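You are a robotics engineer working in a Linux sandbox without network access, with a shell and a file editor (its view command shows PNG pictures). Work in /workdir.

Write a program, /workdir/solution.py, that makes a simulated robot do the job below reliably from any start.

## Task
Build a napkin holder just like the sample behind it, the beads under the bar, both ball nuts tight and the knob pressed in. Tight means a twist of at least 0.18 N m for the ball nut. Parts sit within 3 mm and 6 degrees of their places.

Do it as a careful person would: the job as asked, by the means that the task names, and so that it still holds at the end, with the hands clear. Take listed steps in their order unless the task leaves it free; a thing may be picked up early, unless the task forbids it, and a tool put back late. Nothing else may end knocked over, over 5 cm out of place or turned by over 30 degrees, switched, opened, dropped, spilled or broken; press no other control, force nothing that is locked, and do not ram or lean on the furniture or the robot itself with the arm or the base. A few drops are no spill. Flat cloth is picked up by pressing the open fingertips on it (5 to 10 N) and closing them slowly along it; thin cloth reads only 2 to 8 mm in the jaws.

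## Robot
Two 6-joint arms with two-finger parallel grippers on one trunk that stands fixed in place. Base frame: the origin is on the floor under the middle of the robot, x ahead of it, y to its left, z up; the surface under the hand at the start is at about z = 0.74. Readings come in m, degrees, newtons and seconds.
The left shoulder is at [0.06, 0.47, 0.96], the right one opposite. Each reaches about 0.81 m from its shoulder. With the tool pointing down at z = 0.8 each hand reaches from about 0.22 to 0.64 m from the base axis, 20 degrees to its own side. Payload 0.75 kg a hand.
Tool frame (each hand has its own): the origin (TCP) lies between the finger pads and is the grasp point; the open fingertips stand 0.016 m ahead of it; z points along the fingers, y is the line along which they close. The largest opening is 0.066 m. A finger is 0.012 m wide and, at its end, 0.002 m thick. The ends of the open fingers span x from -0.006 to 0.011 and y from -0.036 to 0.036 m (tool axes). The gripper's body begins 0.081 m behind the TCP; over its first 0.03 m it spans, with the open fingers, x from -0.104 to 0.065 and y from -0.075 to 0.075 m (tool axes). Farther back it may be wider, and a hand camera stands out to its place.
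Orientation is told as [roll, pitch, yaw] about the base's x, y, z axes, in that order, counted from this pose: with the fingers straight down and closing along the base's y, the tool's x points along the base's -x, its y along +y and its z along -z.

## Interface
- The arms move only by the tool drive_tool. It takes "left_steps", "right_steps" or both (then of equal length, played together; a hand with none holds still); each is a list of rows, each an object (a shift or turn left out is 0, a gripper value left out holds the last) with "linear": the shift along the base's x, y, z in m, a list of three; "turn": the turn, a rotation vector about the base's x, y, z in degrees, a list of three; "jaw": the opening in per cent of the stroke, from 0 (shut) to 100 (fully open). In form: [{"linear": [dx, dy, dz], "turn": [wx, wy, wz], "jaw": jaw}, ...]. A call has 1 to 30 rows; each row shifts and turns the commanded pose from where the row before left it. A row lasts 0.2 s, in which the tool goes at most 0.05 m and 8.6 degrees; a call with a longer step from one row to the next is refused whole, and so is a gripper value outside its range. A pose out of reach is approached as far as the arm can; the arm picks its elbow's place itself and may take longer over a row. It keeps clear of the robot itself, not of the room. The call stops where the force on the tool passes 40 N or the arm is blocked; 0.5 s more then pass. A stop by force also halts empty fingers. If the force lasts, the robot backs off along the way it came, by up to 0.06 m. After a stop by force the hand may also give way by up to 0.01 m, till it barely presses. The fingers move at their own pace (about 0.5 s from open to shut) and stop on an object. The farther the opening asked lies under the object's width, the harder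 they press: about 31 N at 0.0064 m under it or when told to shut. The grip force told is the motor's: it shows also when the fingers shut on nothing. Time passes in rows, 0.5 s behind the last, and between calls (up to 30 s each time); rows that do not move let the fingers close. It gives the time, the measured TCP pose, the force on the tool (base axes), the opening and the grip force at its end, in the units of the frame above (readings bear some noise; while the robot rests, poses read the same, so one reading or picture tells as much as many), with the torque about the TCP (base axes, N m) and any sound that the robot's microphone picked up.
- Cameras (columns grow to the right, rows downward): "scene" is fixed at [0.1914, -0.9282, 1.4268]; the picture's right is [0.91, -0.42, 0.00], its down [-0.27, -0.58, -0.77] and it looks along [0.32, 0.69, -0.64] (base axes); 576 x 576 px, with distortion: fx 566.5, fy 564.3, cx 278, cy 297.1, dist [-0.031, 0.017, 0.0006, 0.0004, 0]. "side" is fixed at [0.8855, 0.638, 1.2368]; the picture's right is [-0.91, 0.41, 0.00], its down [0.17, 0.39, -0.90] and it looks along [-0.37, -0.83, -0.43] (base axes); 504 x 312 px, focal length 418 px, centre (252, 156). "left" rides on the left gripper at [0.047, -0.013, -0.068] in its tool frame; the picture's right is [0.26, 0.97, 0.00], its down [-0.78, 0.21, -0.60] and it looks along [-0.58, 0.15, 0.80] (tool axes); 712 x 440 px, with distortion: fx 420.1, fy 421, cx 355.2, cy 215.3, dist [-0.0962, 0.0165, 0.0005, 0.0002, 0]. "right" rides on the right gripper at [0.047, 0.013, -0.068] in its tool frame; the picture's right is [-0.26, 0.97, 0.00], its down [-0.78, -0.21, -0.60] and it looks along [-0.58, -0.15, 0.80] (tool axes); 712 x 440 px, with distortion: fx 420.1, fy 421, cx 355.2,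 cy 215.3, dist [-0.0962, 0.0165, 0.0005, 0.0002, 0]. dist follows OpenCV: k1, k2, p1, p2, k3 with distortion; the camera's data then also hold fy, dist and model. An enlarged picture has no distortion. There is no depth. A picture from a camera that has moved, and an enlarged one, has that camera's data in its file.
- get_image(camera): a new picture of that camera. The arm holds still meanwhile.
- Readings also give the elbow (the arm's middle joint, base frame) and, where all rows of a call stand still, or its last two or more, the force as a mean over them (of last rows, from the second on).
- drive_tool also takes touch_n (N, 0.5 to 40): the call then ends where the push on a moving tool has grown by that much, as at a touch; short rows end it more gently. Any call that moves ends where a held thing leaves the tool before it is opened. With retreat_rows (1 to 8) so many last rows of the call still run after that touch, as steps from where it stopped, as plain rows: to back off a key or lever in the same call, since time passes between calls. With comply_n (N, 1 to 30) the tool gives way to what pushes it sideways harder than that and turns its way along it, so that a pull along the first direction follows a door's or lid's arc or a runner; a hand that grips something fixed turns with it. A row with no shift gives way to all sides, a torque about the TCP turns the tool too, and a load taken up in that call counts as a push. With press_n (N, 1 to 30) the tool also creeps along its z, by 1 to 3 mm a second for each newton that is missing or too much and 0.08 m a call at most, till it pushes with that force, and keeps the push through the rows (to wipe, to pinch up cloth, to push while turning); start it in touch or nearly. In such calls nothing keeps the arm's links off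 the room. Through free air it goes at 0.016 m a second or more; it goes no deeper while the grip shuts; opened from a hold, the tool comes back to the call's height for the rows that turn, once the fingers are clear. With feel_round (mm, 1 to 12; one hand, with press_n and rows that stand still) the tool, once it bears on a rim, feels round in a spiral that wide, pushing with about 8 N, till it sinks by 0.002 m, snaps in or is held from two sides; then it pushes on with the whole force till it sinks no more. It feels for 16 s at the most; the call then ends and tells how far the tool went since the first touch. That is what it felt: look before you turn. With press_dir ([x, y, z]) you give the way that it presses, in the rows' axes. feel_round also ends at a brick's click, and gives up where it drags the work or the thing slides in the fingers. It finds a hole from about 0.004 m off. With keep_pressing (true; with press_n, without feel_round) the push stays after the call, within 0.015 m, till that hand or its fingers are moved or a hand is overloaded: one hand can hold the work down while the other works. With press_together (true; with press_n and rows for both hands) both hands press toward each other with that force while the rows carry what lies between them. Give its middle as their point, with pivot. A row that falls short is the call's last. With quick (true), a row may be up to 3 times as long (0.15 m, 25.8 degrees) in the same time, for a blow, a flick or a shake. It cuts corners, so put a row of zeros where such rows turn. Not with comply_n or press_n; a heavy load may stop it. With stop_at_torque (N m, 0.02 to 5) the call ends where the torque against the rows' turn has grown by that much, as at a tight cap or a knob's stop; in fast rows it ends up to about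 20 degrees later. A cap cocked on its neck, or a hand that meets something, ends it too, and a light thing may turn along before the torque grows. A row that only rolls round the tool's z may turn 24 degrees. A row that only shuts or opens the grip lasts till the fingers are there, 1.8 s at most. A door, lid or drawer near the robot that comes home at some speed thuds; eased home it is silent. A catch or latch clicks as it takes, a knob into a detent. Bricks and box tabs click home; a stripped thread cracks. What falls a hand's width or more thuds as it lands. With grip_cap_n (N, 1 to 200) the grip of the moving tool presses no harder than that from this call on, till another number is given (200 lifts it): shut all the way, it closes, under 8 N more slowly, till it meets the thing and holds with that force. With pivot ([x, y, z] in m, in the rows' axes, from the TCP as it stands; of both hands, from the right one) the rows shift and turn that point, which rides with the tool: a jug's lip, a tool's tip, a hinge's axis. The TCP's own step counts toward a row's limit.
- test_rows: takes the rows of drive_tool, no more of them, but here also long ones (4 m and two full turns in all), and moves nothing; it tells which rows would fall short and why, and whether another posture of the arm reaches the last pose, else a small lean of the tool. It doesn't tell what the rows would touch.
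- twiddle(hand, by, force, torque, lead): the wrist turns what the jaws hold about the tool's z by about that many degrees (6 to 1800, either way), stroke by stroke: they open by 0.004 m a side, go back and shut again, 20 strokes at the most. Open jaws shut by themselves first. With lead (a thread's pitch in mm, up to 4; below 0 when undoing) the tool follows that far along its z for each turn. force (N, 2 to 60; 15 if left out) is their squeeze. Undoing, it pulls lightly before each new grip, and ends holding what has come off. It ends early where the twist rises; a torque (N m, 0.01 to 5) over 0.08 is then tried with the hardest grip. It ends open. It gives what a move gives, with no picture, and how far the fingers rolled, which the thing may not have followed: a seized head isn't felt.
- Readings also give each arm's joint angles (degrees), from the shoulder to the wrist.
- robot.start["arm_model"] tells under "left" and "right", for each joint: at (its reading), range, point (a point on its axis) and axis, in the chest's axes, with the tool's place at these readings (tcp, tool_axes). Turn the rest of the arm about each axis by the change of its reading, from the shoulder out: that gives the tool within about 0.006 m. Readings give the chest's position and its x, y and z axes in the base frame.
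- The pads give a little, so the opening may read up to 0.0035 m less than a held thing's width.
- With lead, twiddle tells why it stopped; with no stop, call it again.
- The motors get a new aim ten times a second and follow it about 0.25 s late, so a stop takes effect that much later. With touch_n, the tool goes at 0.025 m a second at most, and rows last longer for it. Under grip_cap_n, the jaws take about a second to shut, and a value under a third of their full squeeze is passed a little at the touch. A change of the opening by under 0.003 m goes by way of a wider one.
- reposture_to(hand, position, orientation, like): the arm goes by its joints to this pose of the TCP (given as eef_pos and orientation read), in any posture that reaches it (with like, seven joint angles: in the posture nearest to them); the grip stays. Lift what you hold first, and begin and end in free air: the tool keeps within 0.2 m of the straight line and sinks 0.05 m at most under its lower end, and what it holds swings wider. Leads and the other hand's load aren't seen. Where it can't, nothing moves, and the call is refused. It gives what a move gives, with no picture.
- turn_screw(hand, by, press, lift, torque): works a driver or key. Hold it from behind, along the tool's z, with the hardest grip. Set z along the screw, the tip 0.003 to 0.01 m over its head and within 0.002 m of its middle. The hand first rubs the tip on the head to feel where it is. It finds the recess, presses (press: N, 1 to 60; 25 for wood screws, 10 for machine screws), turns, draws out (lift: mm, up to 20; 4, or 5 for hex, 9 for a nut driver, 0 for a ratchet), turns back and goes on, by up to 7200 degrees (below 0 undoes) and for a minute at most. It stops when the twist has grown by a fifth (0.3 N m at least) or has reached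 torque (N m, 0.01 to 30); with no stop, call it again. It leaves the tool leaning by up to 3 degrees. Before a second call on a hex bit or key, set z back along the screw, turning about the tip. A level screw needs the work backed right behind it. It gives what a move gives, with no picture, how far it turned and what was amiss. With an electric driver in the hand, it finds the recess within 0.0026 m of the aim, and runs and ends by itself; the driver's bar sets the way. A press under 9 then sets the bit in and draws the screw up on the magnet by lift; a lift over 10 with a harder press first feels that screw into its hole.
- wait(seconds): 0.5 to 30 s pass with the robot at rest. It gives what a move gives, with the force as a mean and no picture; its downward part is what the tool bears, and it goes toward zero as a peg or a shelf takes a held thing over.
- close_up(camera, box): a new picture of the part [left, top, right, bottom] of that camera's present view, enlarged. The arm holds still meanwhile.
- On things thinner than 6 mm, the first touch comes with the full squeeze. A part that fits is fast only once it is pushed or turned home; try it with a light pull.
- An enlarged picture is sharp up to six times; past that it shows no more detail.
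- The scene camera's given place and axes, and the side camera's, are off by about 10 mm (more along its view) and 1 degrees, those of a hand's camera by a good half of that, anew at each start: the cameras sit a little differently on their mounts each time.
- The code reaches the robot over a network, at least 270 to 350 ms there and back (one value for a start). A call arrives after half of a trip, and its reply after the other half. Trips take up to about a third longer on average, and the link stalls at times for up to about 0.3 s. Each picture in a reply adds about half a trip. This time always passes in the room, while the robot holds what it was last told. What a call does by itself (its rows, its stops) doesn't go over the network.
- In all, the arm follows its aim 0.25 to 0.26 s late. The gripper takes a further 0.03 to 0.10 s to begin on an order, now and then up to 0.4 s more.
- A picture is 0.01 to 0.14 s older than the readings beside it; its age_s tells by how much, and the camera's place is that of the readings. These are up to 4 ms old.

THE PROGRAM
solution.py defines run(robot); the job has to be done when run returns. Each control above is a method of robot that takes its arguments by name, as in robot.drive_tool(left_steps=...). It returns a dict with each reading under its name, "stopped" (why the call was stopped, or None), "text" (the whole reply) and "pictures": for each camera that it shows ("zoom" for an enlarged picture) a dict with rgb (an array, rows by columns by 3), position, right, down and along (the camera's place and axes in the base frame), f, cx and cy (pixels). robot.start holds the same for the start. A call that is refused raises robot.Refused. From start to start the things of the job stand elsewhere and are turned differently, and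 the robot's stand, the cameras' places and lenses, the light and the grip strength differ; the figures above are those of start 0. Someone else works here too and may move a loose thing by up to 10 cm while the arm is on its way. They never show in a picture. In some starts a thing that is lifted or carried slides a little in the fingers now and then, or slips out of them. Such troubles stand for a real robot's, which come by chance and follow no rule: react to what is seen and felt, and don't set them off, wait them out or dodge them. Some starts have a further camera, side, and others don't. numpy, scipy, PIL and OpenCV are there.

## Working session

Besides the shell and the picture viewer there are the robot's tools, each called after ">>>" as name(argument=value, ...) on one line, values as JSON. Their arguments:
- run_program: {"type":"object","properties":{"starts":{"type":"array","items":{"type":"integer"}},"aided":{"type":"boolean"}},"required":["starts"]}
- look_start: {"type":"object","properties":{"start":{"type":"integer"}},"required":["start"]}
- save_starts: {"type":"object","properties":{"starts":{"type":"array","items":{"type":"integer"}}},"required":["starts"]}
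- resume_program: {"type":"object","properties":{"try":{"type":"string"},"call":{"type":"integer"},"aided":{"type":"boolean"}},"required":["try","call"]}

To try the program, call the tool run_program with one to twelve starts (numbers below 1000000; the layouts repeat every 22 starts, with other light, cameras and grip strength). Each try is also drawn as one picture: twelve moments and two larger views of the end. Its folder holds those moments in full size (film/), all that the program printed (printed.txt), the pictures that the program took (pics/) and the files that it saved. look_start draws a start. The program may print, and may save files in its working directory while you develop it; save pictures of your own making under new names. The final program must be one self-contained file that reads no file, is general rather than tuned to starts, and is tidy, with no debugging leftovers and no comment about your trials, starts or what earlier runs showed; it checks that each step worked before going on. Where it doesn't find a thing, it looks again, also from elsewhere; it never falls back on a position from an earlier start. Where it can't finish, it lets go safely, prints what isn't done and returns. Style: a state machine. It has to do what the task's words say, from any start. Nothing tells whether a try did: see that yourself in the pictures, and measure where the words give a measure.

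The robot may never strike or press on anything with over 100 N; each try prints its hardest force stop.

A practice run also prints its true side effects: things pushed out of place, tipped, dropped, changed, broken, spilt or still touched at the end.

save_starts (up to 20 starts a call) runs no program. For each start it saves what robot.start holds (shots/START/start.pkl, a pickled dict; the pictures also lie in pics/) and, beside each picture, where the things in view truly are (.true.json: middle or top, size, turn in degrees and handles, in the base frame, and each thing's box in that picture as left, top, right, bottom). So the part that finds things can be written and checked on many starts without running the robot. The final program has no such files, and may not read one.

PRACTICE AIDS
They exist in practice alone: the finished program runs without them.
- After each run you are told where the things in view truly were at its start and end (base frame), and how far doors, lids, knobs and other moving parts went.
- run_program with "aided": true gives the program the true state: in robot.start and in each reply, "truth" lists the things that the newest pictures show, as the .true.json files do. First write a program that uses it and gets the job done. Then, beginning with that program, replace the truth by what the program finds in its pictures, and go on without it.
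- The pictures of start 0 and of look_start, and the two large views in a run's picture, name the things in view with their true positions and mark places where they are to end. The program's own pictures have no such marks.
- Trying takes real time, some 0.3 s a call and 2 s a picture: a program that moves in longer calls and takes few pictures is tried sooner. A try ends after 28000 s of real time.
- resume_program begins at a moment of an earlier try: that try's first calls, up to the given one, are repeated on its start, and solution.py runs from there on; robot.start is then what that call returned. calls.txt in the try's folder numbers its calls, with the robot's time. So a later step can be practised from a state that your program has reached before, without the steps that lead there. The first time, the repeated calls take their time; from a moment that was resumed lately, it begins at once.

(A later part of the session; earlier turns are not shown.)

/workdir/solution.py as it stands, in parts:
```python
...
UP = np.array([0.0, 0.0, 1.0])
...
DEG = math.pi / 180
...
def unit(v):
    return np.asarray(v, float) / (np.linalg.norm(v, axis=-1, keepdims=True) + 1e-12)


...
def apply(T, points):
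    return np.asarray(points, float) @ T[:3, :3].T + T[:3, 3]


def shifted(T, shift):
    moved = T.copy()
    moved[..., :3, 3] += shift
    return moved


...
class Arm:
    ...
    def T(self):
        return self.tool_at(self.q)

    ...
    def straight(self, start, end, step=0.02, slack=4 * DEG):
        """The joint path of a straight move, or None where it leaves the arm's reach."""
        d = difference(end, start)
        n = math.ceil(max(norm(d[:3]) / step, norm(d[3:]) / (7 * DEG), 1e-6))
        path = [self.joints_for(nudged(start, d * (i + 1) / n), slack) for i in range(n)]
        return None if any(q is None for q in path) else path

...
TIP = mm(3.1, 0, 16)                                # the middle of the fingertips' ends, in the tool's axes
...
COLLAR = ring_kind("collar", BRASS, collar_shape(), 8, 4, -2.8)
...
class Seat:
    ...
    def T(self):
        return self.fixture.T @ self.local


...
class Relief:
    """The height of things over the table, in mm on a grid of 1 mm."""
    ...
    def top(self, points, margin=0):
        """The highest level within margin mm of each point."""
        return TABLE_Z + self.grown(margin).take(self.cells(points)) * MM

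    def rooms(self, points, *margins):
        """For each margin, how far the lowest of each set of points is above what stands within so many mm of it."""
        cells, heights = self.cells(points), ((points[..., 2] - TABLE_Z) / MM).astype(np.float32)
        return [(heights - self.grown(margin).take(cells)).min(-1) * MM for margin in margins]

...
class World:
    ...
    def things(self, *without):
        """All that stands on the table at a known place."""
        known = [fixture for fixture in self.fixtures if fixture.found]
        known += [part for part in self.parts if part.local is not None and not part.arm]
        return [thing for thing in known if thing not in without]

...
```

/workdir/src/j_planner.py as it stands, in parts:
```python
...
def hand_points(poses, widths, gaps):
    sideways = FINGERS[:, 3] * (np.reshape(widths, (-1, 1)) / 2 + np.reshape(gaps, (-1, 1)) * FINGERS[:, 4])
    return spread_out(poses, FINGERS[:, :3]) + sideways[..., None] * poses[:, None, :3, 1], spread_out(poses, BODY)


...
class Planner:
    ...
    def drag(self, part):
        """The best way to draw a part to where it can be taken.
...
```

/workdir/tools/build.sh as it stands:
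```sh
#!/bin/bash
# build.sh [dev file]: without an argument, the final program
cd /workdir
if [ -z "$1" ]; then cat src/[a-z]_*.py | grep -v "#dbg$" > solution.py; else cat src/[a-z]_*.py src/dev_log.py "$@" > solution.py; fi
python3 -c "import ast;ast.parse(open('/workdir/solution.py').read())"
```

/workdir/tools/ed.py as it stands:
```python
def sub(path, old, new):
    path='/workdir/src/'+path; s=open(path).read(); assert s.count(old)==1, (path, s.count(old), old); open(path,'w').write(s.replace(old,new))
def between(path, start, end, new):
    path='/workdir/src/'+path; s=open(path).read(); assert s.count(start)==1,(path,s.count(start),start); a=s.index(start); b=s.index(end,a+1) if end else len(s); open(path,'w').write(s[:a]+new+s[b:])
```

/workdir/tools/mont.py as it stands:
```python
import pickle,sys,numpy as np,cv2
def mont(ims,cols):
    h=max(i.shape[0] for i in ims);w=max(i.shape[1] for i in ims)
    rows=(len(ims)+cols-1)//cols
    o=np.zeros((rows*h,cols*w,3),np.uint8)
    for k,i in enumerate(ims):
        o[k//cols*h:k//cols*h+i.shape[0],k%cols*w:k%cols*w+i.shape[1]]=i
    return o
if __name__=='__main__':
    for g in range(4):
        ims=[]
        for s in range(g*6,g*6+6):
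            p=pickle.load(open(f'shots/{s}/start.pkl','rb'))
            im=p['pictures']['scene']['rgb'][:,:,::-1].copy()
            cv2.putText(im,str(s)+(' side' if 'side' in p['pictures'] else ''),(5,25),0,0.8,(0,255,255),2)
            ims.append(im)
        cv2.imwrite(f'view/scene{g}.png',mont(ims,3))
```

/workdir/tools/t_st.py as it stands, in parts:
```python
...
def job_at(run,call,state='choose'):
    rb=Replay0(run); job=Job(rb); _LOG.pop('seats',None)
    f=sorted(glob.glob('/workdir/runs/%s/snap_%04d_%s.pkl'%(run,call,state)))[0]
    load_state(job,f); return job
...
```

```bash
cd /workdir/tools; python3 -c "
from ed import *
sub('j_planner.py','part.shoves % 2 == 0','part.shoves % 2 == 1')
sub('j_planner.py','in turns it is drawn by its top and pushed over from behind.','by turns it is pushed over from behind and drawn by its top.')
"; (timeout 200 python3 t_mock.py 14 2>&1 | grep -E "dragged|time [0-9]|Error|line|TROUBLE|built" | cut -c1-200) & (timeout 200 python3 t_mock.py 17 2>&1 | grep -E "dragged|time [0-9]|Error|line|TROUBLE|built" | cut -c1-200); wait; PYTHONPATH=.:$PYTHONPATH timeout 100 python3 - <<'E' 2>&1 | cut -c1-250
from t_st import *
for run,call in (('030_start6614',681),('030_start6614',769)):
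    job=job_at(run,call,'loosen'); w=job.world
    p=[p for p in w.parts if p.kind is COLLAR and not p.done][0]; p.shoves=1; m=job.planner.drag(p)
    t=shifted(m.taking,-UP*0.005); arm=m.arm
    print(m.pushed,m.shift*1e3,apply(m.taking,TIP)*1e3,p.T[:3,3]*1e3,len(arm.straight(t,shifted(t,m.shift+0.006*unit(m.shift)),0.003,6*DEG)),Relief(w.things(p)).rooms(hand_points(t[None],0,0)[0],0))
E
./build.sh; cd ..; sed -n '/    def drag(self, move)/,/self.regard/p' solution.py; cp solution.py bak/solution_033_final.py; cp -r src bak/src_033
```

```text
17 time 952 calls 371 cpu 11 moves 22 pulls 1 ['LOOSEN collar [0.6  0.12 0.75] [0. 1. 0.] None', 'DRAG left 1.0/6.0 [27.  0.  0.]']
The holder is built.
14 time 950 calls 370 cpu 14 moves 21 pulls 2 ['LOOSEN collar [0.57 0.05 0.75] [0. 1. 0.] None', 'NO ROUTE collar', 'DRAG left 0.6/7.4 [25.37  9.23  0.  ]']
The holder is built.
True [27.  0.  0.] [568.4   43.72 760.3 ] [574.27  45.67 747.98] 11 [array([-0.], dtype=float32)]
True [-25.37  -9.23   0.  ] [594.09  37.17 760.27] [586.39  36.73 747.94] 11 [array([0.01], dtype=float32)]
    def drag(self, move):
        """Draw or push a part along with the shut fingertips, or find that it lies otherwise than the move supposed."""
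        arm, part, before = move.arm, move.part, move.part.T
        self.approach(arm, move.taking, part, 0.0)
        slip, shift = (part.T - before)[:3, 3], move.shift
        if norm(slip) > 0.005 or abs(abs(part.T[2, 2]) - abs(before[2, 2])) > 0.3:
            return
        touch = shifted(move.taking, slip - UP * (0.005 if move.pushed else 0.0015))
        self.come_down(arm, touch, TIP)
        start = touch if move.pushed else arm.T
        path = arm.straight(start, shifted(start, shift + 0.006 * unit(shift)), 0.003 if move.pushed else 0.005, 6 * DEG)
        if not path:
            raise Trouble(f"the {arm.hand} hand cannot get there")
        arm.planned = arm.q
        if move.pushed:
            arm.drive(path, rest=1)
        else:
            arm.drive([arm.q] * 7 + path[:23], press_n=3, press_dir=[0, 0, -1])
        arm.lose_aim()
        part.move(shifted(move.spot, (slip + (arm.T - start)[:3, 3] - shift) * vec(1, 1, 0)))
        self.rise(arm, 0.03)
        self.regard(self.view(arm, part.T[:3, 3], 0.22) or self.eyes.look(arm), part, 0.02 + norm(shift))
```

>>> run_program(starts=[13202,13214,13208,13203,13205,13217,13201,13204,13209,13211,13213,13219])

```text
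start 13202: the program ran to its end; ended at 2116 s after 1004 calls; force stops 0; side effects: none; picture: runs/033_start13202/film.png
truly, at the start (base frame, m): holder base middle [0.468, -0.145, 0.796], turned 71.0 degrees; teal bead middle [0.371, 0.196, 0.762], turned -86.0 degrees; teal bead middle [0.392, 0.13, 0.762], turned -69.0 degrees; teal weight bar middle [0.635, -0.401, 0.762], turned 29.0 degrees; name plate middle [0.591, 0.126, 0.774], turned -86.0 degrees; dark spindle middle [0.515, 0.206, 0.786], turned -86.0 degrees; dark spindle middle [0.526, 0.038, 0.786], turned -86.0 degrees; dark spindle middle [0.449, 0.145, 0.786], turned -86.0 degrees; dark spindle middle [0.453, 0.089, 0.786], turned -86.0 degrees; pale spindle middle [0.519, 0.15, 0.786], turned -86.0 degrees; pale spindle middle [0.522, 0.094, 0.786], turned -86.0 degrees; pale spindle middle [0.446, 0.201, 0.786], turned -86.0 degrees; pale spindle middle [0.456, 0.033, 0.786], turned -86.0 degrees; top rail middle [0.375, -0.605, 0.746], turned -163.0 degrees; top rail middle [0.457, -0.404, 0.762], turned -89.0 degrees; brass collar middle [0.607, 0.008, 0.76], turned 141.0 degrees
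truly, at the end (base frame, m): holder base middle [0.417, -0.135, 0.796], turned 60.0 degrees; teal bead middle [0.378, -0.204, 0.766], turned -135.0 degrees; teal bead middle [0.456, -0.065, 0.766], turned -143.0 degrees; teal weight bar middle [0.416, -0.135, 0.778], turned -120.0 degrees; name plate middle [0.477, -0.169, 0.778], turned -120.0 degrees; dark spindle middle [0.508, -0.095, 0.79], turned -45.0 degrees; dark spindle middle [0.325, -0.175, 0.79], turned -167.0 degrees; dark spindle middle [0.404, -0.036, 0.79], turned -75.0 degrees; dark spindle middle [0.429, -0.234, 0.79], turned -44.0 degrees; pale spindle middle [0.35, -0.189, 0.79], turned -159.0 degrees; pale spindle middle [0.429, -0.05, 0.79], turned -135.0 degrees; pale spindle middle [0.483, -0.081, 0.79], turned 164.0 degrees; pale spindle middle [0.404, -0.22, 0.79], turned -165.0 degrees; top rail middle [0.456, -0.066, 0.826], turned 151.0 degrees; top rail middle [0.377, -0.205, 0.826], turned 151.0 degrees; brass collar middle [0.377, -0.205, 0.836], turned 81.0 degrees
a ball nut has withstood 0.202 N m
a ball nut has withstood 0.204 N m
The holder is built.

start 13214: the program ran to its end; ended at 2162 s after 1102 calls; force stops 0; side effects: none; picture: runs/033_start13214/film.png
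truly, at the start (base frame, m): holder base middle [0.436, -0.099, 0.796], turned -82.0 degrees; teal bead middle [0.338, 0.274, 0.762], turned 70.0 degrees; teal bead middle [0.32, 0.186, 0.762], turned 31.0 degrees; teal weight bar middle [0.561, -0.427, 0.762], turned -94.0 degrees; name plate middle [0.536, 0.16, 0.774], turned -94.0 degrees; dark spindle middle [0.473, 0.25, 0.786], turned -94.0 degrees; dark spindle middle [0.46, 0.082, 0.786], turned -94.0 degrees; dark spindle middle [0.399, 0.199, 0.786], turned -94.0 degrees; dark spindle middle [0.395, 0.143, 0.786], turned -94.0 degrees; pale spindle middle [0.469, 0.194, 0.786], turned -94.0 degrees; pale spindle middle [0.464, 0.138, 0.786], turned -94.0 degrees; pale spindle middle [0.403, 0.255, 0.786], turned -94.0 degrees; pale spindle middle [0.39, 0.087, 0.786], turned -94.0 degrees; top rail middle [0.414, -0.255, 0.746], turned -178.0 degrees; top rail middle [0.449, -0.477, 0.762], turned -77.0 degrees; brass collar middle [0.262, 0.011, 0.744], turned 126.0 degrees
truly, at the end (base frame, m): holder base middle [0.419, -0.129, 0.796], turned -90.0 degrees; teal bead middle [0.419, -0.049, 0.766], turned 65.0 degrees; teal weight bar middle [0.418, -0.13, 0.778], turned -90.0 degrees; name plate middle [0.349, -0.13, 0.778], turned -89.0 degrees; dark spindle middle [0.359, -0.049, 0.79], turned -149.0 degrees; dark spindle middle [0.359, -0.209, 0.79], turned -15.0 degrees; dark spindle middle [0.479, -0.048, 0.79], turned -87.0 degrees; dark spindle middle [0.48, -0.208, 0.79], turned -45.0 degrees; pale spindle middle [0.388, -0.049, 0.79], turned -90.0 degrees; pale spindle middle [0.451, -0.208, 0.79], turned -136.0 degrees; pale spindle middle [0.449, -0.049, 0.79], turned -74.0 degrees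; pale spindle middle [0.389, -0.209, 0.79], turned -165.0 degrees; top rail middle [0.42, -0.208, 0.826], turned 0.0 degrees; top rail middle [0.419, -0.048, 0.826], turned 1.0 degrees; brass collar middle [0.419, -0.048, 0.836], turned 98.0 degrees; brass collar middle [0.42, -0.208, 0.836], turned 3.0 degrees
a collar is not where it was
a collar is not where it was
a collar is not where it was
a collar is not where it was
a collar is not where it was
a collar is not where it was
a collar is not where it was
a ball nut has withstood 0.204 N m
a ball nut has withstood 0.192 N m
The holder is built.

start 13208: the program ran to its end; ended at 2233 s after 1091 calls; force stops 0; side effects: none; picture: runs/033_start13208/film.png
truly, at the start (base frame, m): holder base middle [0.554, 0.019, 0.796], turned -89.0 degrees; teal bead middle [0.43, 0.345, 0.762], turned -86.0 degrees; teal bead middle [0.439, 0.275, 0.762], turned 15.0 degrees; teal weight bar middle [0.637, -0.254, 0.762], turned -78.0 degrees; name plate middle [0.65, 0.277, 0.774], turned -86.0 degrees; dark spindle middle [0.574, 0.356, 0.786], turned -86.0 degrees; dark spindle middle [0.586, 0.188, 0.786], turned -86.0 degrees; dark spindle middle [0.508, 0.295, 0.786], turned -86.0 degrees; dark spindle middle [0.512, 0.239, 0.786], turned -86.0 degrees; pale spindle middle [0.578, 0.3, 0.786], turned -86.0 degrees; pale spindle middle [0.582, 0.244, 0.786], turned -86.0 degrees; pale spindle middle [0.504, 0.351, 0.786], turned -86.0 degrees; pale spindle middle [0.517, 0.183, 0.786], turned -86.0 degrees; top rail middle [0.711, -0.242, 0.746], turned 88.0 degrees; top rail middle [0.539, -0.275, 0.762], turned 7.0 degrees; brass collar middle [0.699, 0.371, 0.744], turned 21.0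 degrees
truly, at the end (base frame, m): holder base middle [0.451, -0.023, 0.796], turned -5.0 degrees; teal bead middle [0.53, -0.03, 0.766], turned -60.0 degrees; teal bead middle [0.37, -0.016, 0.766], turned 83.0 degrees; teal weight bar middle [0.45, -0.023, 0.778], turned -5.0 degrees; name plate middle [0.445, -0.093, 0.778], turned -5.0 degrees; dark spindle middle [0.525, -0.09, 0.79], turned 10.0 degrees; dark spindle middle [0.376, 0.044, 0.79], turned -71.0 degrees; dark spindle middle [0.365, -0.075, 0.79], turned -110.0 degrees; dark spindle middle [0.535, 0.029, 0.79], turned 25.0 degrees; pale spindle middle [0.368, -0.047, 0.79], turned 11.0 degrees; pale spindle middle [0.373, 0.015, 0.79], turned -110.0 degrees; pale spindle middle [0.527, -0.061, 0.79], turned -154.0 degrees; pale spindle middle [0.533, 0.0, 0.79], turned -94.0 degrees; top rail middle [0.53, -0.03, 0.826], turned 86.0 degrees; top rail middle [0.37, -0.016, 0.826], turned 85.0 degrees; brass collar middle [0.53, -0.03, 0.836], turned 32.0 degrees
a ball nut has withstood 0.222 N m
a ball nut has withstood 0.223 N m
The holder is built.

start 13203: the program ran to its end; ended at 1860 s after 909 calls; force stops 0; side effects: none; picture: runs/033_start13203/film.png
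truly, at the start (base frame, m): holder base middle [0.495, -0.128, 0.796], turned 0.0 degrees; teal bead middle [0.425, 0.211, 0.762], turned 100.0 degrees; teal bead middle [0.411, 0.139, 0.762], turned -91.0 degrees; teal weight bar middle [0.584, -0.45, 0.762], turned -98.0 degrees; name plate middle [0.625, 0.106, 0.774], turned -91.0 degrees; dark spindle middle [0.557, 0.192, 0.786], turned -91.0 degrees; dark spindle middle [0.553, 0.024, 0.786], turned -91.0 degrees; dark spindle middle [0.486, 0.137, 0.786], turned -91.0 degrees; dark spindle middle [0.484, 0.081, 0.786], turned -91.0 degrees; pale spindle middle [0.555, 0.136, 0.786], turned -91.0 degrees; pale spindle middle [0.554, 0.08, 0.786], turned -91.0 degrees; pale spindle middle [0.487, 0.193, 0.786], turned -91.0 degrees; pale spindle middle [0.483, 0.025, 0.786], turned -91.0 degrees; top rail middle [0.431, -0.357, 0.762], turned 82.0 degrees; top rail middle [0.325, -0.382, 0.746], turned 82.0 degrees; brass collar middle [0.552, -0.016, 0.748], turned -180.0 degrees
truly, at the end (base frame, m): holder base middle [0.455, -0.155, 0.796], turned -12.0 degrees; teal bead middle [0.532, -0.172, 0.766], turned 59.0 degrees; teal bead middle [0.377, -0.139, 0.766], turned 162.0 degrees; teal weight bar middle [0.454, -0.155, 0.778], turned 168.0 degrees; name plate middle [0.44, -0.224, 0.778], turned 168.0 degrees; dark spindle middle [0.389, -0.08, 0.79], turned -117.0 degrees; dark spindle middle [0.364, -0.197, 0.79], turned -177.0 degrees; dark spindle middle [0.545, -0.113, 0.79], turned -151.0 degrees; dark spindle middle [0.52, -0.231, 0.79], turned -27.0 degrees; pale spindle middle [0.383, -0.109, 0.79], turned -121.0 degrees; pale spindle middle [0.539, -0.142, 0.79], turned 39.0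 degrees; pale spindle middle [0.526, -0.203, 0.79], turned -86.0 degrees; pale spindle middle [0.37, -0.169, 0.79], turned 120.0 degrees; top rail middle [0.532, -0.172, 0.826], turned 78.0 degrees; top rail middle [0.376, -0.138, 0.826], turned 78.0 degrees; brass collar middle [0.533, -0.172, 0.836], turned 36.0 degrees
a ball nut has withstood 0.192 N m
a ball nut has withstood 0.213 N m
The holder is built.

start 13205: the program ran to its end; ended at 1075 s after 541 calls; force stops 0; side effects: none; picture: runs/033_start13205/film.png
truly, at the start (base frame, m): holder base middle [0.5, -0.107, 0.796], turned -74.0 degrees; teal bead middle [0.365, 0.233, 0.762], turned -85.0 degrees; teal bead middle [0.37, 0.177, 0.762], turned -85.0 degrees; teal weight bar middle [0.675, -0.38, 0.746], turned 89.0 degrees; name plate middle [0.587, 0.169, 0.774], turned -85.0 degrees; dark spindle middle [0.509, 0.246, 0.786], turned -85.0 degrees; dark spindle middle [0.524, 0.079, 0.786], turned -85.0 degrees; dark spindle middle [0.445, 0.184, 0.786], turned -85.0 degrees; dark spindle middle [0.45, 0.128, 0.786], turned -85.0 degrees; pale spindle middle [0.514, 0.191, 0.786], turned -85.0 degrees; pale spindle middle [0.519, 0.135, 0.786], turned -85.0 degrees; pale spindle middle [0.44, 0.24, 0.786], turned -85.0 degrees; pale spindle middle [0.455, 0.073, 0.786], turned -85.0 degrees; top rail middle [0.512, -0.323, 0.762], turned 174.0 degrees; top rail middle [0.475, -0.53, 0.746], turned 5.0 degrees; brass collar middle [0.363, -0.149, 0.744], turned 115.0 degrees
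truly, at the end (base frame, m): holder base middle [0.466, -0.117, 0.796], turned -56.0 degrees; teal bead middle [0.51, -0.183, 0.766], turned -144.0 degrees; teal bead middle [0.421, -0.05, 0.766], turned -163.0 degrees; teal weight bar middle [0.465, -0.117, 0.778], turned 124.0 degrees; name plate middle [0.586, 0.169, 0.774], turned -85.0 degrees; dark spindle middle [0.445, 0.185, 0.786], turned -111.0 degrees; dark spindle middle [0.372, -0.084, 0.79], turned -101.0 degrees; dark spindle middle [0.471, -0.017, 0.79], turned -144.0 degrees; dark spindle middle [0.46, -0.217, 0.79], turned -26.0 degrees; pale spindle middle [0.514, 0.191, 0.786], turned -85.0 degrees; pale spindle middle [0.536, -0.166, 0.79], turned -163.0 degrees; pale spindle middle [0.439, 0.241, 0.786], turned -85.0 degrees; pale spindle middle [0.485, -0.201, 0.79], turned -130.0 degrees; top rail middle [0.509, -0.323, 0.762], turned 174.0 degrees; top rail middle [0.503, -0.547, 0.746], turned 5.0 degrees; brass collar middle [0.329, -0.222, 0.744], turned 115.0 degrees
a collar is not where it was
the rack is not where it was
the rack is not where it was
the rack is not where it was
the rack is not where it was
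the rack is not where it was
the rack is not where it was
the rack is not where it was
the rack is not where it was
the rack is not where it was
Not done: pale spindle, pale spindle, dark spindle, name plate, rail, rail, collar, collar, ball nut, ball nut, knob

start 13217: the program ran to its end; ended at 1784 s after 888 calls; force stops 0; side effects: none; picture: runs/033_start13217/film.png
truly, at the start (base frame, m): holder base middle [0.47, -0.078, 0.796], turned 8.0 degrees; teal bead middle [0.324, 0.223, 0.762], turned 121.0 degrees; teal bead middle [0.338, 0.182, 0.762], turned -87.0 degrees; teal weight bar middle [0.57, -0.409, 0.762], turned 101.0 degrees; name plate middle [0.554, 0.164, 0.774], turned -87.0 degrees; dark spindle middle [0.48, 0.245, 0.786], turned -87.0 degrees; dark spindle middle [0.488, 0.077, 0.786], turned -87.0 degrees; dark spindle middle [0.413, 0.185, 0.786], turned -87.0 degrees; dark spindle middle [0.416, 0.13, 0.786], turned -87.0 degrees; pale spindle middle [0.483, 0.189, 0.786], turned -87.0 degrees; pale spindle middle [0.485, 0.133, 0.786], turned -87.0 degrees; pale spindle middle [0.41, 0.241, 0.786], turned -87.0 degrees; pale spindle middle [0.418, 0.074, 0.786], turned -87.0 degrees; top rail middle [0.332, -0.222, 0.746], turned 163.0 degrees; top rail middle [0.427, -0.376, 0.762], turned 168.0 degrees; brass collar middle [0.278, 0.055, 0.744], turned -157.0 degrees
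truly, at the end (base frame, m): holder base middle [0.398, -0.108, 0.796], turned -16.0 degrees; teal bead middle [0.474, -0.129, 0.766], turned -156.0 degrees; teal bead middle [0.321, -0.086, 0.766], turned -164.0 degrees; teal weight bar middle [0.398, -0.107, 0.778], turned 164.0 degrees; name plate middle [0.379, -0.175, 0.778], turned -16.0 degrees; dark spindle middle [0.337, -0.028, 0.79], turned 179.0 degrees; dark spindle middle [0.459, -0.187, 0.79], turned -47.0 degrees; dark spindle middle [0.491, -0.072, 0.79], turned 122.0 degrees; dark spindle middle [0.305, -0.143, 0.79], turned -121.0 degrees; pale spindle middle [0.329, -0.056, 0.79], turned -121.0 degrees; pale spindle middle [0.312, -0.116, 0.79], turned 149.0 degrees; pale spindle middle [0.483, -0.1, 0.79], turned 119.0 degrees; pale spindle middle [0.466, -0.159, 0.79], turned -76.0 degrees; top rail middle [0.321, -0.086, 0.826], turned -106.0 degrees; top rail middle [0.475, -0.13, 0.826], turned -105.0 degrees; brass collar middle [0.475, -0.13, 0.836], turned -112.0 degrees
a collar is not where it was
a bead is not where it was
a ball nut has withstood 0.189 N m
a ball nut has withstood 0.211 N m
The holder is built.

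start 13201: the program ran to its end; ended at 1542 s after 756 calls; force stops 0; side effects: none; picture: runs/033_start13201/film.png
truly, at the start (base frame, m): holder base middle [0.372, -0.15, 0.796], turned -72.0 degrees; teal bead middle [0.295, 0.243, 0.762], turned -144.0 degrees; teal bead middle [0.278, 0.209, 0.762], turned -94.0 degrees; teal weight bar middle [0.515, -0.44, 0.762], turned -94.0 degrees; name plate middle [0.49, 0.167, 0.774], turned -94.0 degrees; dark spindle middle [0.426, 0.255, 0.786], turned -94.0 degrees; dark spindle middle [0.415, 0.088, 0.786], turned -94.0 degrees; dark spindle middle [0.353, 0.204, 0.786], turned -94.0 degrees; dark spindle middle [0.349, 0.148, 0.786], turned -94.0 degrees; pale spindle middle [0.422, 0.199, 0.786], turned -94.0 degrees; pale spindle middle [0.419, 0.143, 0.786], turned -94.0 degrees; pale spindle middle [0.356, 0.26, 0.786], turned -94.0 degrees; pale spindle middle [0.345, 0.092, 0.786], turned -94.0 degrees; top rail middle [0.6, -0.4, 0.746], turned -89.0 degrees; top rail middle [0.379, -0.448, 0.762], turned 81.0 degrees; brass collar middle [0.475, 0.28, 0.76], turned -176.0 degrees
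truly, at the end (base frame, m): holder base middle [0.361, -0.149, 0.796], turned -76.0 degrees; teal bead middle [0.343, -0.072, 0.766], turned 83.0 degrees; teal bead middle [0.38, -0.227, 0.766], turned -79.0 degrees; teal weight bar middle [0.361, -0.15, 0.778], turned -76.0 degrees; name plate middle [0.293, -0.166, 0.778], turned -76.0 degrees; dark spindle middle [0.284, -0.086, 0.79], turned -109.0 degrees; dark spindle middle [0.318, -0.205, 0.767], turned -16.0 degrees; dark spindle middle [0.4, -0.058, 0.79], turned -91.0 degrees; dark spindle middle [0.437, -0.222, 0.791], turned -64.0 degrees; pale spindle middle [0.312, -0.079, 0.79], turned -76.0 degrees; pale spindle middle [0.41, -0.22, 0.79], turned -1.0 degrees; pale spindle middle [0.372, -0.064, 0.79], turned -58.0 degrees; pale spindle middle [0.35, -0.234, 0.79], turned -154.0 degrees; top rail middle [0.38, -0.227, 0.826], turned -167.0 degrees; top rail middle [0.342, -0.071, 0.826], turned 14.0 degrees; brass collar middle [0.38, -0.227, 0.836], turned 58.0 degrees
a ball nut has withstood 0.190 N m
a ball nut has withstood 0.208 N m
The holder is built.

start 13204: the program ran to its end; ended at 1530 s after 763 calls; force stops 0; side effects: none; picture: runs/033_start13204/film.png
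truly, at the start (base frame, m): holder base middle [0.402, -0.208, 0.796], turned -70.0 degrees; teal bead middle [0.341, 0.209, 0.762], turned 22.0 degrees; teal bead middle [0.34, 0.133, 0.762], turned -90.0 degrees; teal weight bar middle [0.572, -0.477, 0.762], turned -92.0 degrees; name plate middle [0.555, 0.105, 0.774], turned -90.0 degrees; dark spindle middle [0.485, 0.189, 0.786], turned -90.0 degrees; dark spindle middle [0.485, 0.021, 0.786], turned -90.0 degrees; dark spindle middle [0.415, 0.133, 0.786], turned -90.0 degrees; dark spindle middle [0.415, 0.077, 0.786], turned -90.0 degrees; pale spindle middle [0.485, 0.133, 0.786], turned -90.0 degrees; pale spindle middle [0.485, 0.077, 0.786], turned -90.0 degrees; pale spindle middle [0.415, 0.189, 0.786], turned -90.0 degrees; pale spindle middle [0.415, 0.021, 0.786], turned -90.0 degrees; top rail middle [0.465, -0.423, 0.762], turned 120.0 degrees; top rail middle [0.349, -0.636, 0.746], turned -31.0 degrees; brass collar middle [0.255, 0.191, 0.748], turned 43.0 degrees
truly, at the end (base frame, m): holder base middle [0.396, -0.209, 0.796], turned -73.0 degrees; teal bead middle [0.373, -0.133, 0.766], turned -113.0 degrees; teal bead middle [0.419, -0.286, 0.766], turned -27.0 degrees; teal weight bar middle [0.395, -0.21, 0.778], turned -73.0 degrees; name plate middle [0.329, -0.23, 0.778], turned 107.0 degrees; dark spindle middle [0.315, -0.151, 0.79], turned -163.0 degrees; dark spindle middle [0.362, -0.304, 0.79], turned 178.0 degrees; dark spindle middle [0.429, -0.115, 0.79], turned 152.0 degrees; dark spindle middle [0.477, -0.268, 0.79], turned -10.0 degrees; pale spindle middle [0.343, -0.142, 0.79], turned 167.0 degrees; pale spindle middle [0.449, -0.277, 0.79], turned -27.0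 degrees; pale spindle middle [0.402, -0.124, 0.79], turned -43.0 degrees; pale spindle middle [0.39, -0.295, 0.79], turned -132.0 degrees; top rail middle [0.419, -0.286, 0.826], turned -163.0 degrees; top rail middle [0.373, -0.132, 0.826], turned 17.0 degrees; brass collar middle [0.419, -0.286, 0.836], turned -117.0 degrees
the fingers did not close on the rail
a ball nut has withstood 0.224 N m
a ball nut has withstood 0.193 N m
The holder is built.

start 13209: the program ran to its end; ended at 1863 s after 910 calls; force stops 0; side effects: none; picture: runs/033_start13209/film.png
truly, at the start (base frame, m): holder base middle [0.545, -0.062, 0.796], turned 175.0 degrees; teal bead middle [0.37, 0.256, 0.762], turned -92.0 degrees; teal bead middle [0.368, 0.2, 0.762], turned -92.0 degrees; teal weight bar middle [0.618, -0.401, 0.762], turned 100.0 degrees; name plate middle [0.581, 0.163, 0.774], turned -92.0 degrees; dark spindle middle [0.515, 0.25, 0.786], turned -92.0 degrees; dark spindle middle [0.508, 0.082, 0.786], turned -92.0 degrees; dark spindle middle [0.443, 0.197, 0.786], turned -92.0 degrees; dark spindle middle [0.44, 0.141, 0.786], turned -92.0 degrees; pale spindle middle [0.512, 0.194, 0.786], turned -92.0 degrees; pale spindle middle [0.51, 0.138, 0.786], turned -92.0 degrees; pale spindle middle [0.445, 0.253, 0.786], turned -92.0 degrees; pale spindle middle [0.438, 0.085, 0.786], turned -92.0 degrees; top rail middle [0.538, -0.513, 0.762], turned 109.0 degrees; top rail middle [0.541, -0.25, 0.758], turned -87.0 degrees; brass collar middle [0.331, 0.002, 0.744], turned 162.0 degrees
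truly, at the end (base frame, m): holder base middle [0.462, -0.117, 0.796], turned 131.0 degrees; teal bead middle [0.41, -0.057, 0.766], turned 175.0 degrees; teal bead middle [0.514, -0.177, 0.766], turned -110.0 degrees; teal weight bar middle [0.461, -0.117, 0.778], turned -49.0 degrees; name plate middle [0.515, -0.072, 0.778], turned -49.0 degrees; dark spindle middle [0.454, -0.018, 0.79], turned -106.0 degrees; dark spindle middle [0.47, -0.217, 0.79], turned -34.0 degrees; dark spindle middle [0.56, -0.138, 0.79], turned -124.0 degrees; dark spindle middle [0.364, -0.097, 0.79], turned -139.0 degrees; pale spindle middle [0.386, -0.077, 0.79], turned -140.0 degrees; pale spindle middle [0.538, -0.157, 0.79], turned -154.0 degrees; pale spindle middle [0.433, -0.037, 0.79], turned -124.0 degrees; pale spindle middle [0.491, -0.198, 0.79], turned -107.0 degrees; top rail middle [0.515, -0.178, 0.826], turned -138.0 degrees; top rail middle [0.41, -0.057, 0.826], turned -139.0 degrees; brass collar middle [0.41, -0.057, 0.836], turned 157.0 degrees
a ball nut has withstood 0.212 N m
a ball nut has withstood 0.215 N m
The holder is built.

start 13211: the program ran to its end; ended at 1889 s after 928 calls; force stops 0; side effects: none; picture: runs/033_start13211/film.png
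truly, at the start (base frame, m): holder base middle [0.541, -0.062, 0.796], turned -173.0 degrees; teal bead middle [0.369, 0.289, 0.762], turned -89.0 degrees; teal bead middle [0.38, 0.243, 0.762], turned -40.0 degrees; teal weight bar middle [0.641, -0.41, 0.761], turned 160.0 degrees; name plate middle [0.585, 0.208, 0.774], turned -89.0 degrees; dark spindle middle [0.513, 0.291, 0.786], turned -89.0 degrees; dark spindle middle [0.516, 0.123, 0.786], turned -89.0 degrees; dark spindle middle [0.444, 0.234, 0.786], turned -89.0 degrees; dark spindle middle [0.445, 0.178, 0.786], turned -89.0 degrees; pale spindle middle [0.514, 0.235, 0.786], turned -89.0 degrees; pale spindle middle [0.515, 0.179, 0.786], turned -89.0 degrees; pale spindle middle [0.443, 0.29, 0.786], turned -89.0 degrees; pale spindle middle [0.446, 0.122, 0.786], turned -89.0 degrees; top rail middle [0.531, -0.335, 0.762], turned 81.0 degrees; top rail middle [0.37, -0.031, 0.746], turned 74.0 degrees; brass collar middle [0.357, 0.115, 0.76], turned 86.0 degrees
truly, at the end (base frame, m): holder base middle [0.418, -0.112, 0.796], turned 140.0 degrees; teal bead middle [0.358, -0.06, 0.766], turned -176.0 degrees; teal bead middle [0.478, -0.164, 0.766], turned -48.0 degrees; teal weight bar middle [0.418, -0.113, 0.778], turned 140.0 degrees; name plate middle [0.464, -0.059, 0.778], turned -40.0 degrees; dark spindle middle [0.44, -0.209, 0.79], turned 155.0 degrees; dark spindle middle [0.318, -0.106, 0.79], turned -115.0 degrees; dark spindle middle [0.396, -0.015, 0.79], turned -115.0 degrees; dark spindle middle [0.517, -0.118, 0.79], turned 154.0 degrees; pale spindle middle [0.337, -0.084, 0.79], turned -146.0 degrees; pale spindle middle [0.377, -0.036, 0.79], turned 154.0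 degrees; pale spindle middle [0.498, -0.14, 0.79], turned 125.0 degrees; pale spindle middle [0.458, -0.188, 0.79], turned -26.0 degrees; top rail middle [0.357, -0.06, 0.826], turned 49.0 degrees; top rail middle [0.479, -0.163, 0.826], turned 49.0 degrees; brass collar middle [0.357, -0.06, 0.836], turned 147.0 degrees
the rail slipped out of the fingers
a ball nut has withstood 0.214 N m
a ball nut has withstood 0.199 N m
The holder is built.

start 13213: the program ran to its end; ended at 1918 s after 946 calls; force stops 0; side effects: none; picture: runs/033_start13213/film.png
truly, at the start (base frame, m): holder base middle [0.556, -0.032, 0.796], turned -174.0 degrees; teal bead middle [0.414, 0.318, 0.762], turned 101.0 degrees; teal bead middle [0.405, 0.247, 0.762], turned -95.0 degrees; teal weight bar middle [0.639, -0.322, 0.762], turned -32.0 degrees; name plate middle [0.617, 0.201, 0.774], turned -95.0 degrees; dark spindle middle [0.554, 0.29, 0.786], turned -95.0 degrees; dark spindle middle [0.54, 0.123, 0.786], turned -95.0 degrees; dark spindle middle [0.48, 0.24, 0.786], turned -95.0 degrees; dark spindle middle [0.475, 0.185, 0.786], turned -95.0 degrees; pale spindle middle [0.55, 0.235, 0.786], turned -95.0 degrees; pale spindle middle [0.545, 0.179, 0.786], turned -95.0 degrees; pale spindle middle [0.484, 0.296, 0.786], turned -95.0 degrees; pale spindle middle [0.47, 0.129, 0.786], turned -95.0 degrees; top rail middle [0.473, -0.241, 0.762], turned 91.0 degrees; top rail middle [0.431, -0.463, 0.762], turned -8.0 degrees; brass collar middle [0.325, 0.123, 0.744], turned 19.0 degrees
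truly, at the end (base frame, m): holder base middle [0.417, -0.124, 0.796], turned 175.0 degrees; teal bead middle [0.496, -0.131, 0.766], turned 13.0 degrees; teal bead middle [0.338, -0.117, 0.766], turned 171.0 degrees; teal weight bar middle [0.416, -0.124, 0.778], turned 175.0 degrees; name plate middle [0.423, -0.054, 0.778], turned -5.0 degrees; dark spindle middle [0.342, -0.058, 0.79], turned -102.0 degrees; dark spindle middle [0.332, -0.177, 0.79], turned -140.0 degrees; dark spindle middle [0.502, -0.071, 0.79], turned 144.0 degrees; dark spindle middle [0.492, -0.19, 0.79], turned 162.0 degrees; pale spindle middle [0.499, -0.1, 0.79], turned -50.0 degrees; pale spindle middle [0.335, -0.148, 0.79], turned 141.0 degrees; pale spindle middle [0.494, -0.162, 0.79], turned 11.0 degrees; pale spindle middle [0.34, -0.086, 0.79], turned -136.0 degrees; top rail middle [0.337, -0.118, 0.826], turned 86.0 degrees; top rail middle [0.497, -0.13, 0.826], turned 85.0 degrees; brass collar middle [0.337, -0.118, 0.836], turned -48.0 degrees
a ball nut has withstood 0.184 N m
a ball nut has withstood 0.190 N m
The holder is built.

start 13219: the program ran to its end; ended at 98 s after 115 calls; force stops 0; side effects: none; picture: runs/033_start13219/film.png
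truly, at the start (base frame, m): holder base middle [0.525, -0.186, 0.796], turned 61.0 degrees; teal bead middle [0.378, 0.182, 0.762], turned -90.0 degrees; teal bead middle [0.388, 0.115, 0.762], turned -87.0 degrees; teal weight bar middle [0.571, -0.452, 0.762], turned -88.0 degrees; name plate middle [0.594, 0.099, 0.774], turned -90.0 degrees; dark spindle middle [0.523, 0.183, 0.786], turned -90.0 degrees; dark spindle middle [0.524, 0.015, 0.786], turned -90.0 degrees; dark spindle middle [0.453, 0.126, 0.786], turned -90.0 degrees; dark spindle middle [0.454, 0.07, 0.786], turned -90.0 degrees; pale spindle middle [0.523, 0.127, 0.786], turned -90.0 degrees; pale spindle middle [0.524, 0.071, 0.786], turned -90.0 degrees; pale spindle middle [0.453, 0.182, 0.786], turned -90.0 degrees; pale spindle middle [0.454, 0.014, 0.786], turned -90.0 degrees; top rail middle [0.487, -0.531, 0.762], turned -85.0 degrees; top rail middle [0.441, -0.456, 0.762], turned -88.0 degrees; brass collar middle [0.308, 0.016, 0.744], turned -74.0 degrees
truly, at the end (base frame, m): holder base middle [0.525, -0.186, 0.796], turned 61.0 degrees; teal bead middle [0.378, 0.182, 0.762], turned -90.0 degrees; teal bead middle [0.388, 0.115, 0.762], turned -87.0 degrees; teal weight bar middle [0.571, -0.452, 0.762], turned -88.0 degrees; name plate middle [0.594, 0.099, 0.774], turned -90.0 degrees; dark spindle middle [0.523, 0.183, 0.786], turned -90.0 degrees; dark spindle middle [0.524, 0.015, 0.786], turned -90.0 degrees; dark spindle middle [0.453, 0.126, 0.786], turned -90.0 degrees; dark spindle middle [0.454, 0.07, 0.786], turned -90.0 degrees; pale spindle middle [0.523, 0.127, 0.786], turned -90.0 degrees; pale spindle middle [0.524, 0.071, 0.786], turned -90.0 degrees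; pale spindle middle [0.453, 0.182, 0.786], turned -90.0 degrees; pale spindle middle [0.454, 0.014, 0.786], turned -90.0 degrees; top rail middle [0.487, -0.531, 0.762], turned -85.0 degrees; top rail middle [0.441, -0.456, 0.762], turned -88.0 degrees; brass collar middle [0.308, 0.016, 0.744], turned -74.0 degrees
the base was not found
the base was not found
the base was not found
the base was not found
the base was not found
the base was not found
the base was not found
the base was not found
the base was not found
Not done: the whole holder
```

```bash
cd /workdir; ls runs/033_start13219/pics | grep png | head -16 | tr '\n' ' '; echo; ls runs/033_start13205/pics | grep png | sort -n | tail -60 | tr '\n' ' '; cd tools; python3 -c "
from mont import *
ims=[cv2.imread('../runs/033_start13219/pics/004_scene.png')]
import glob
ims+=[cv2.imread(sorted(glob.glob('../runs/033_start13205/pics/*_scene.png'))[-1])]
cv2.imwrite('../view/a.png',mont(ims,2))"
```

```text
000_left.png 000_right.png 000_scene.png 000_side.png 004_scene.png 005_left.png 006_right.png 007_scene.png 008_zoom.png 009_zoom.png 010_zoom.png 011_zoom.png 012_zoom.png 013_zoom.png 014_zoom.png 015_zoom.png 
359_right.png 362_right.png 370_right.png 372_right.png 381_right.png 385_left.png 398_left.png 400_left.png 414_right.png 427_right.png 429_right.png 441_right.png 445_left.png 455_left.png 457_left.png 470_right.png 473_left.png 485_left.png 487_left.png 490_left.png 501_right.png 504_left.png 513_left.png 515_left.png 517_left.png 519_left.png 521_left.png 523_left.png 525_left.png 527_left.png 529_left.png 531_left.png 533_left.png 535_left.png 537_left.png 540_left.png 542_left.png 544_left.png 546_left.png 548_left.png 550_left.png 552_left.png 554_left.png 556_left.png 558_left.png 560_left.png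 562_left.png 564_left.png 566_left.png 568_left.png 570_left.png 572_left.png 574_left.png 577_left.png 579_left.png 581_left.png 583_left.png 585_left.png 587_left.png 589_left.png 
```

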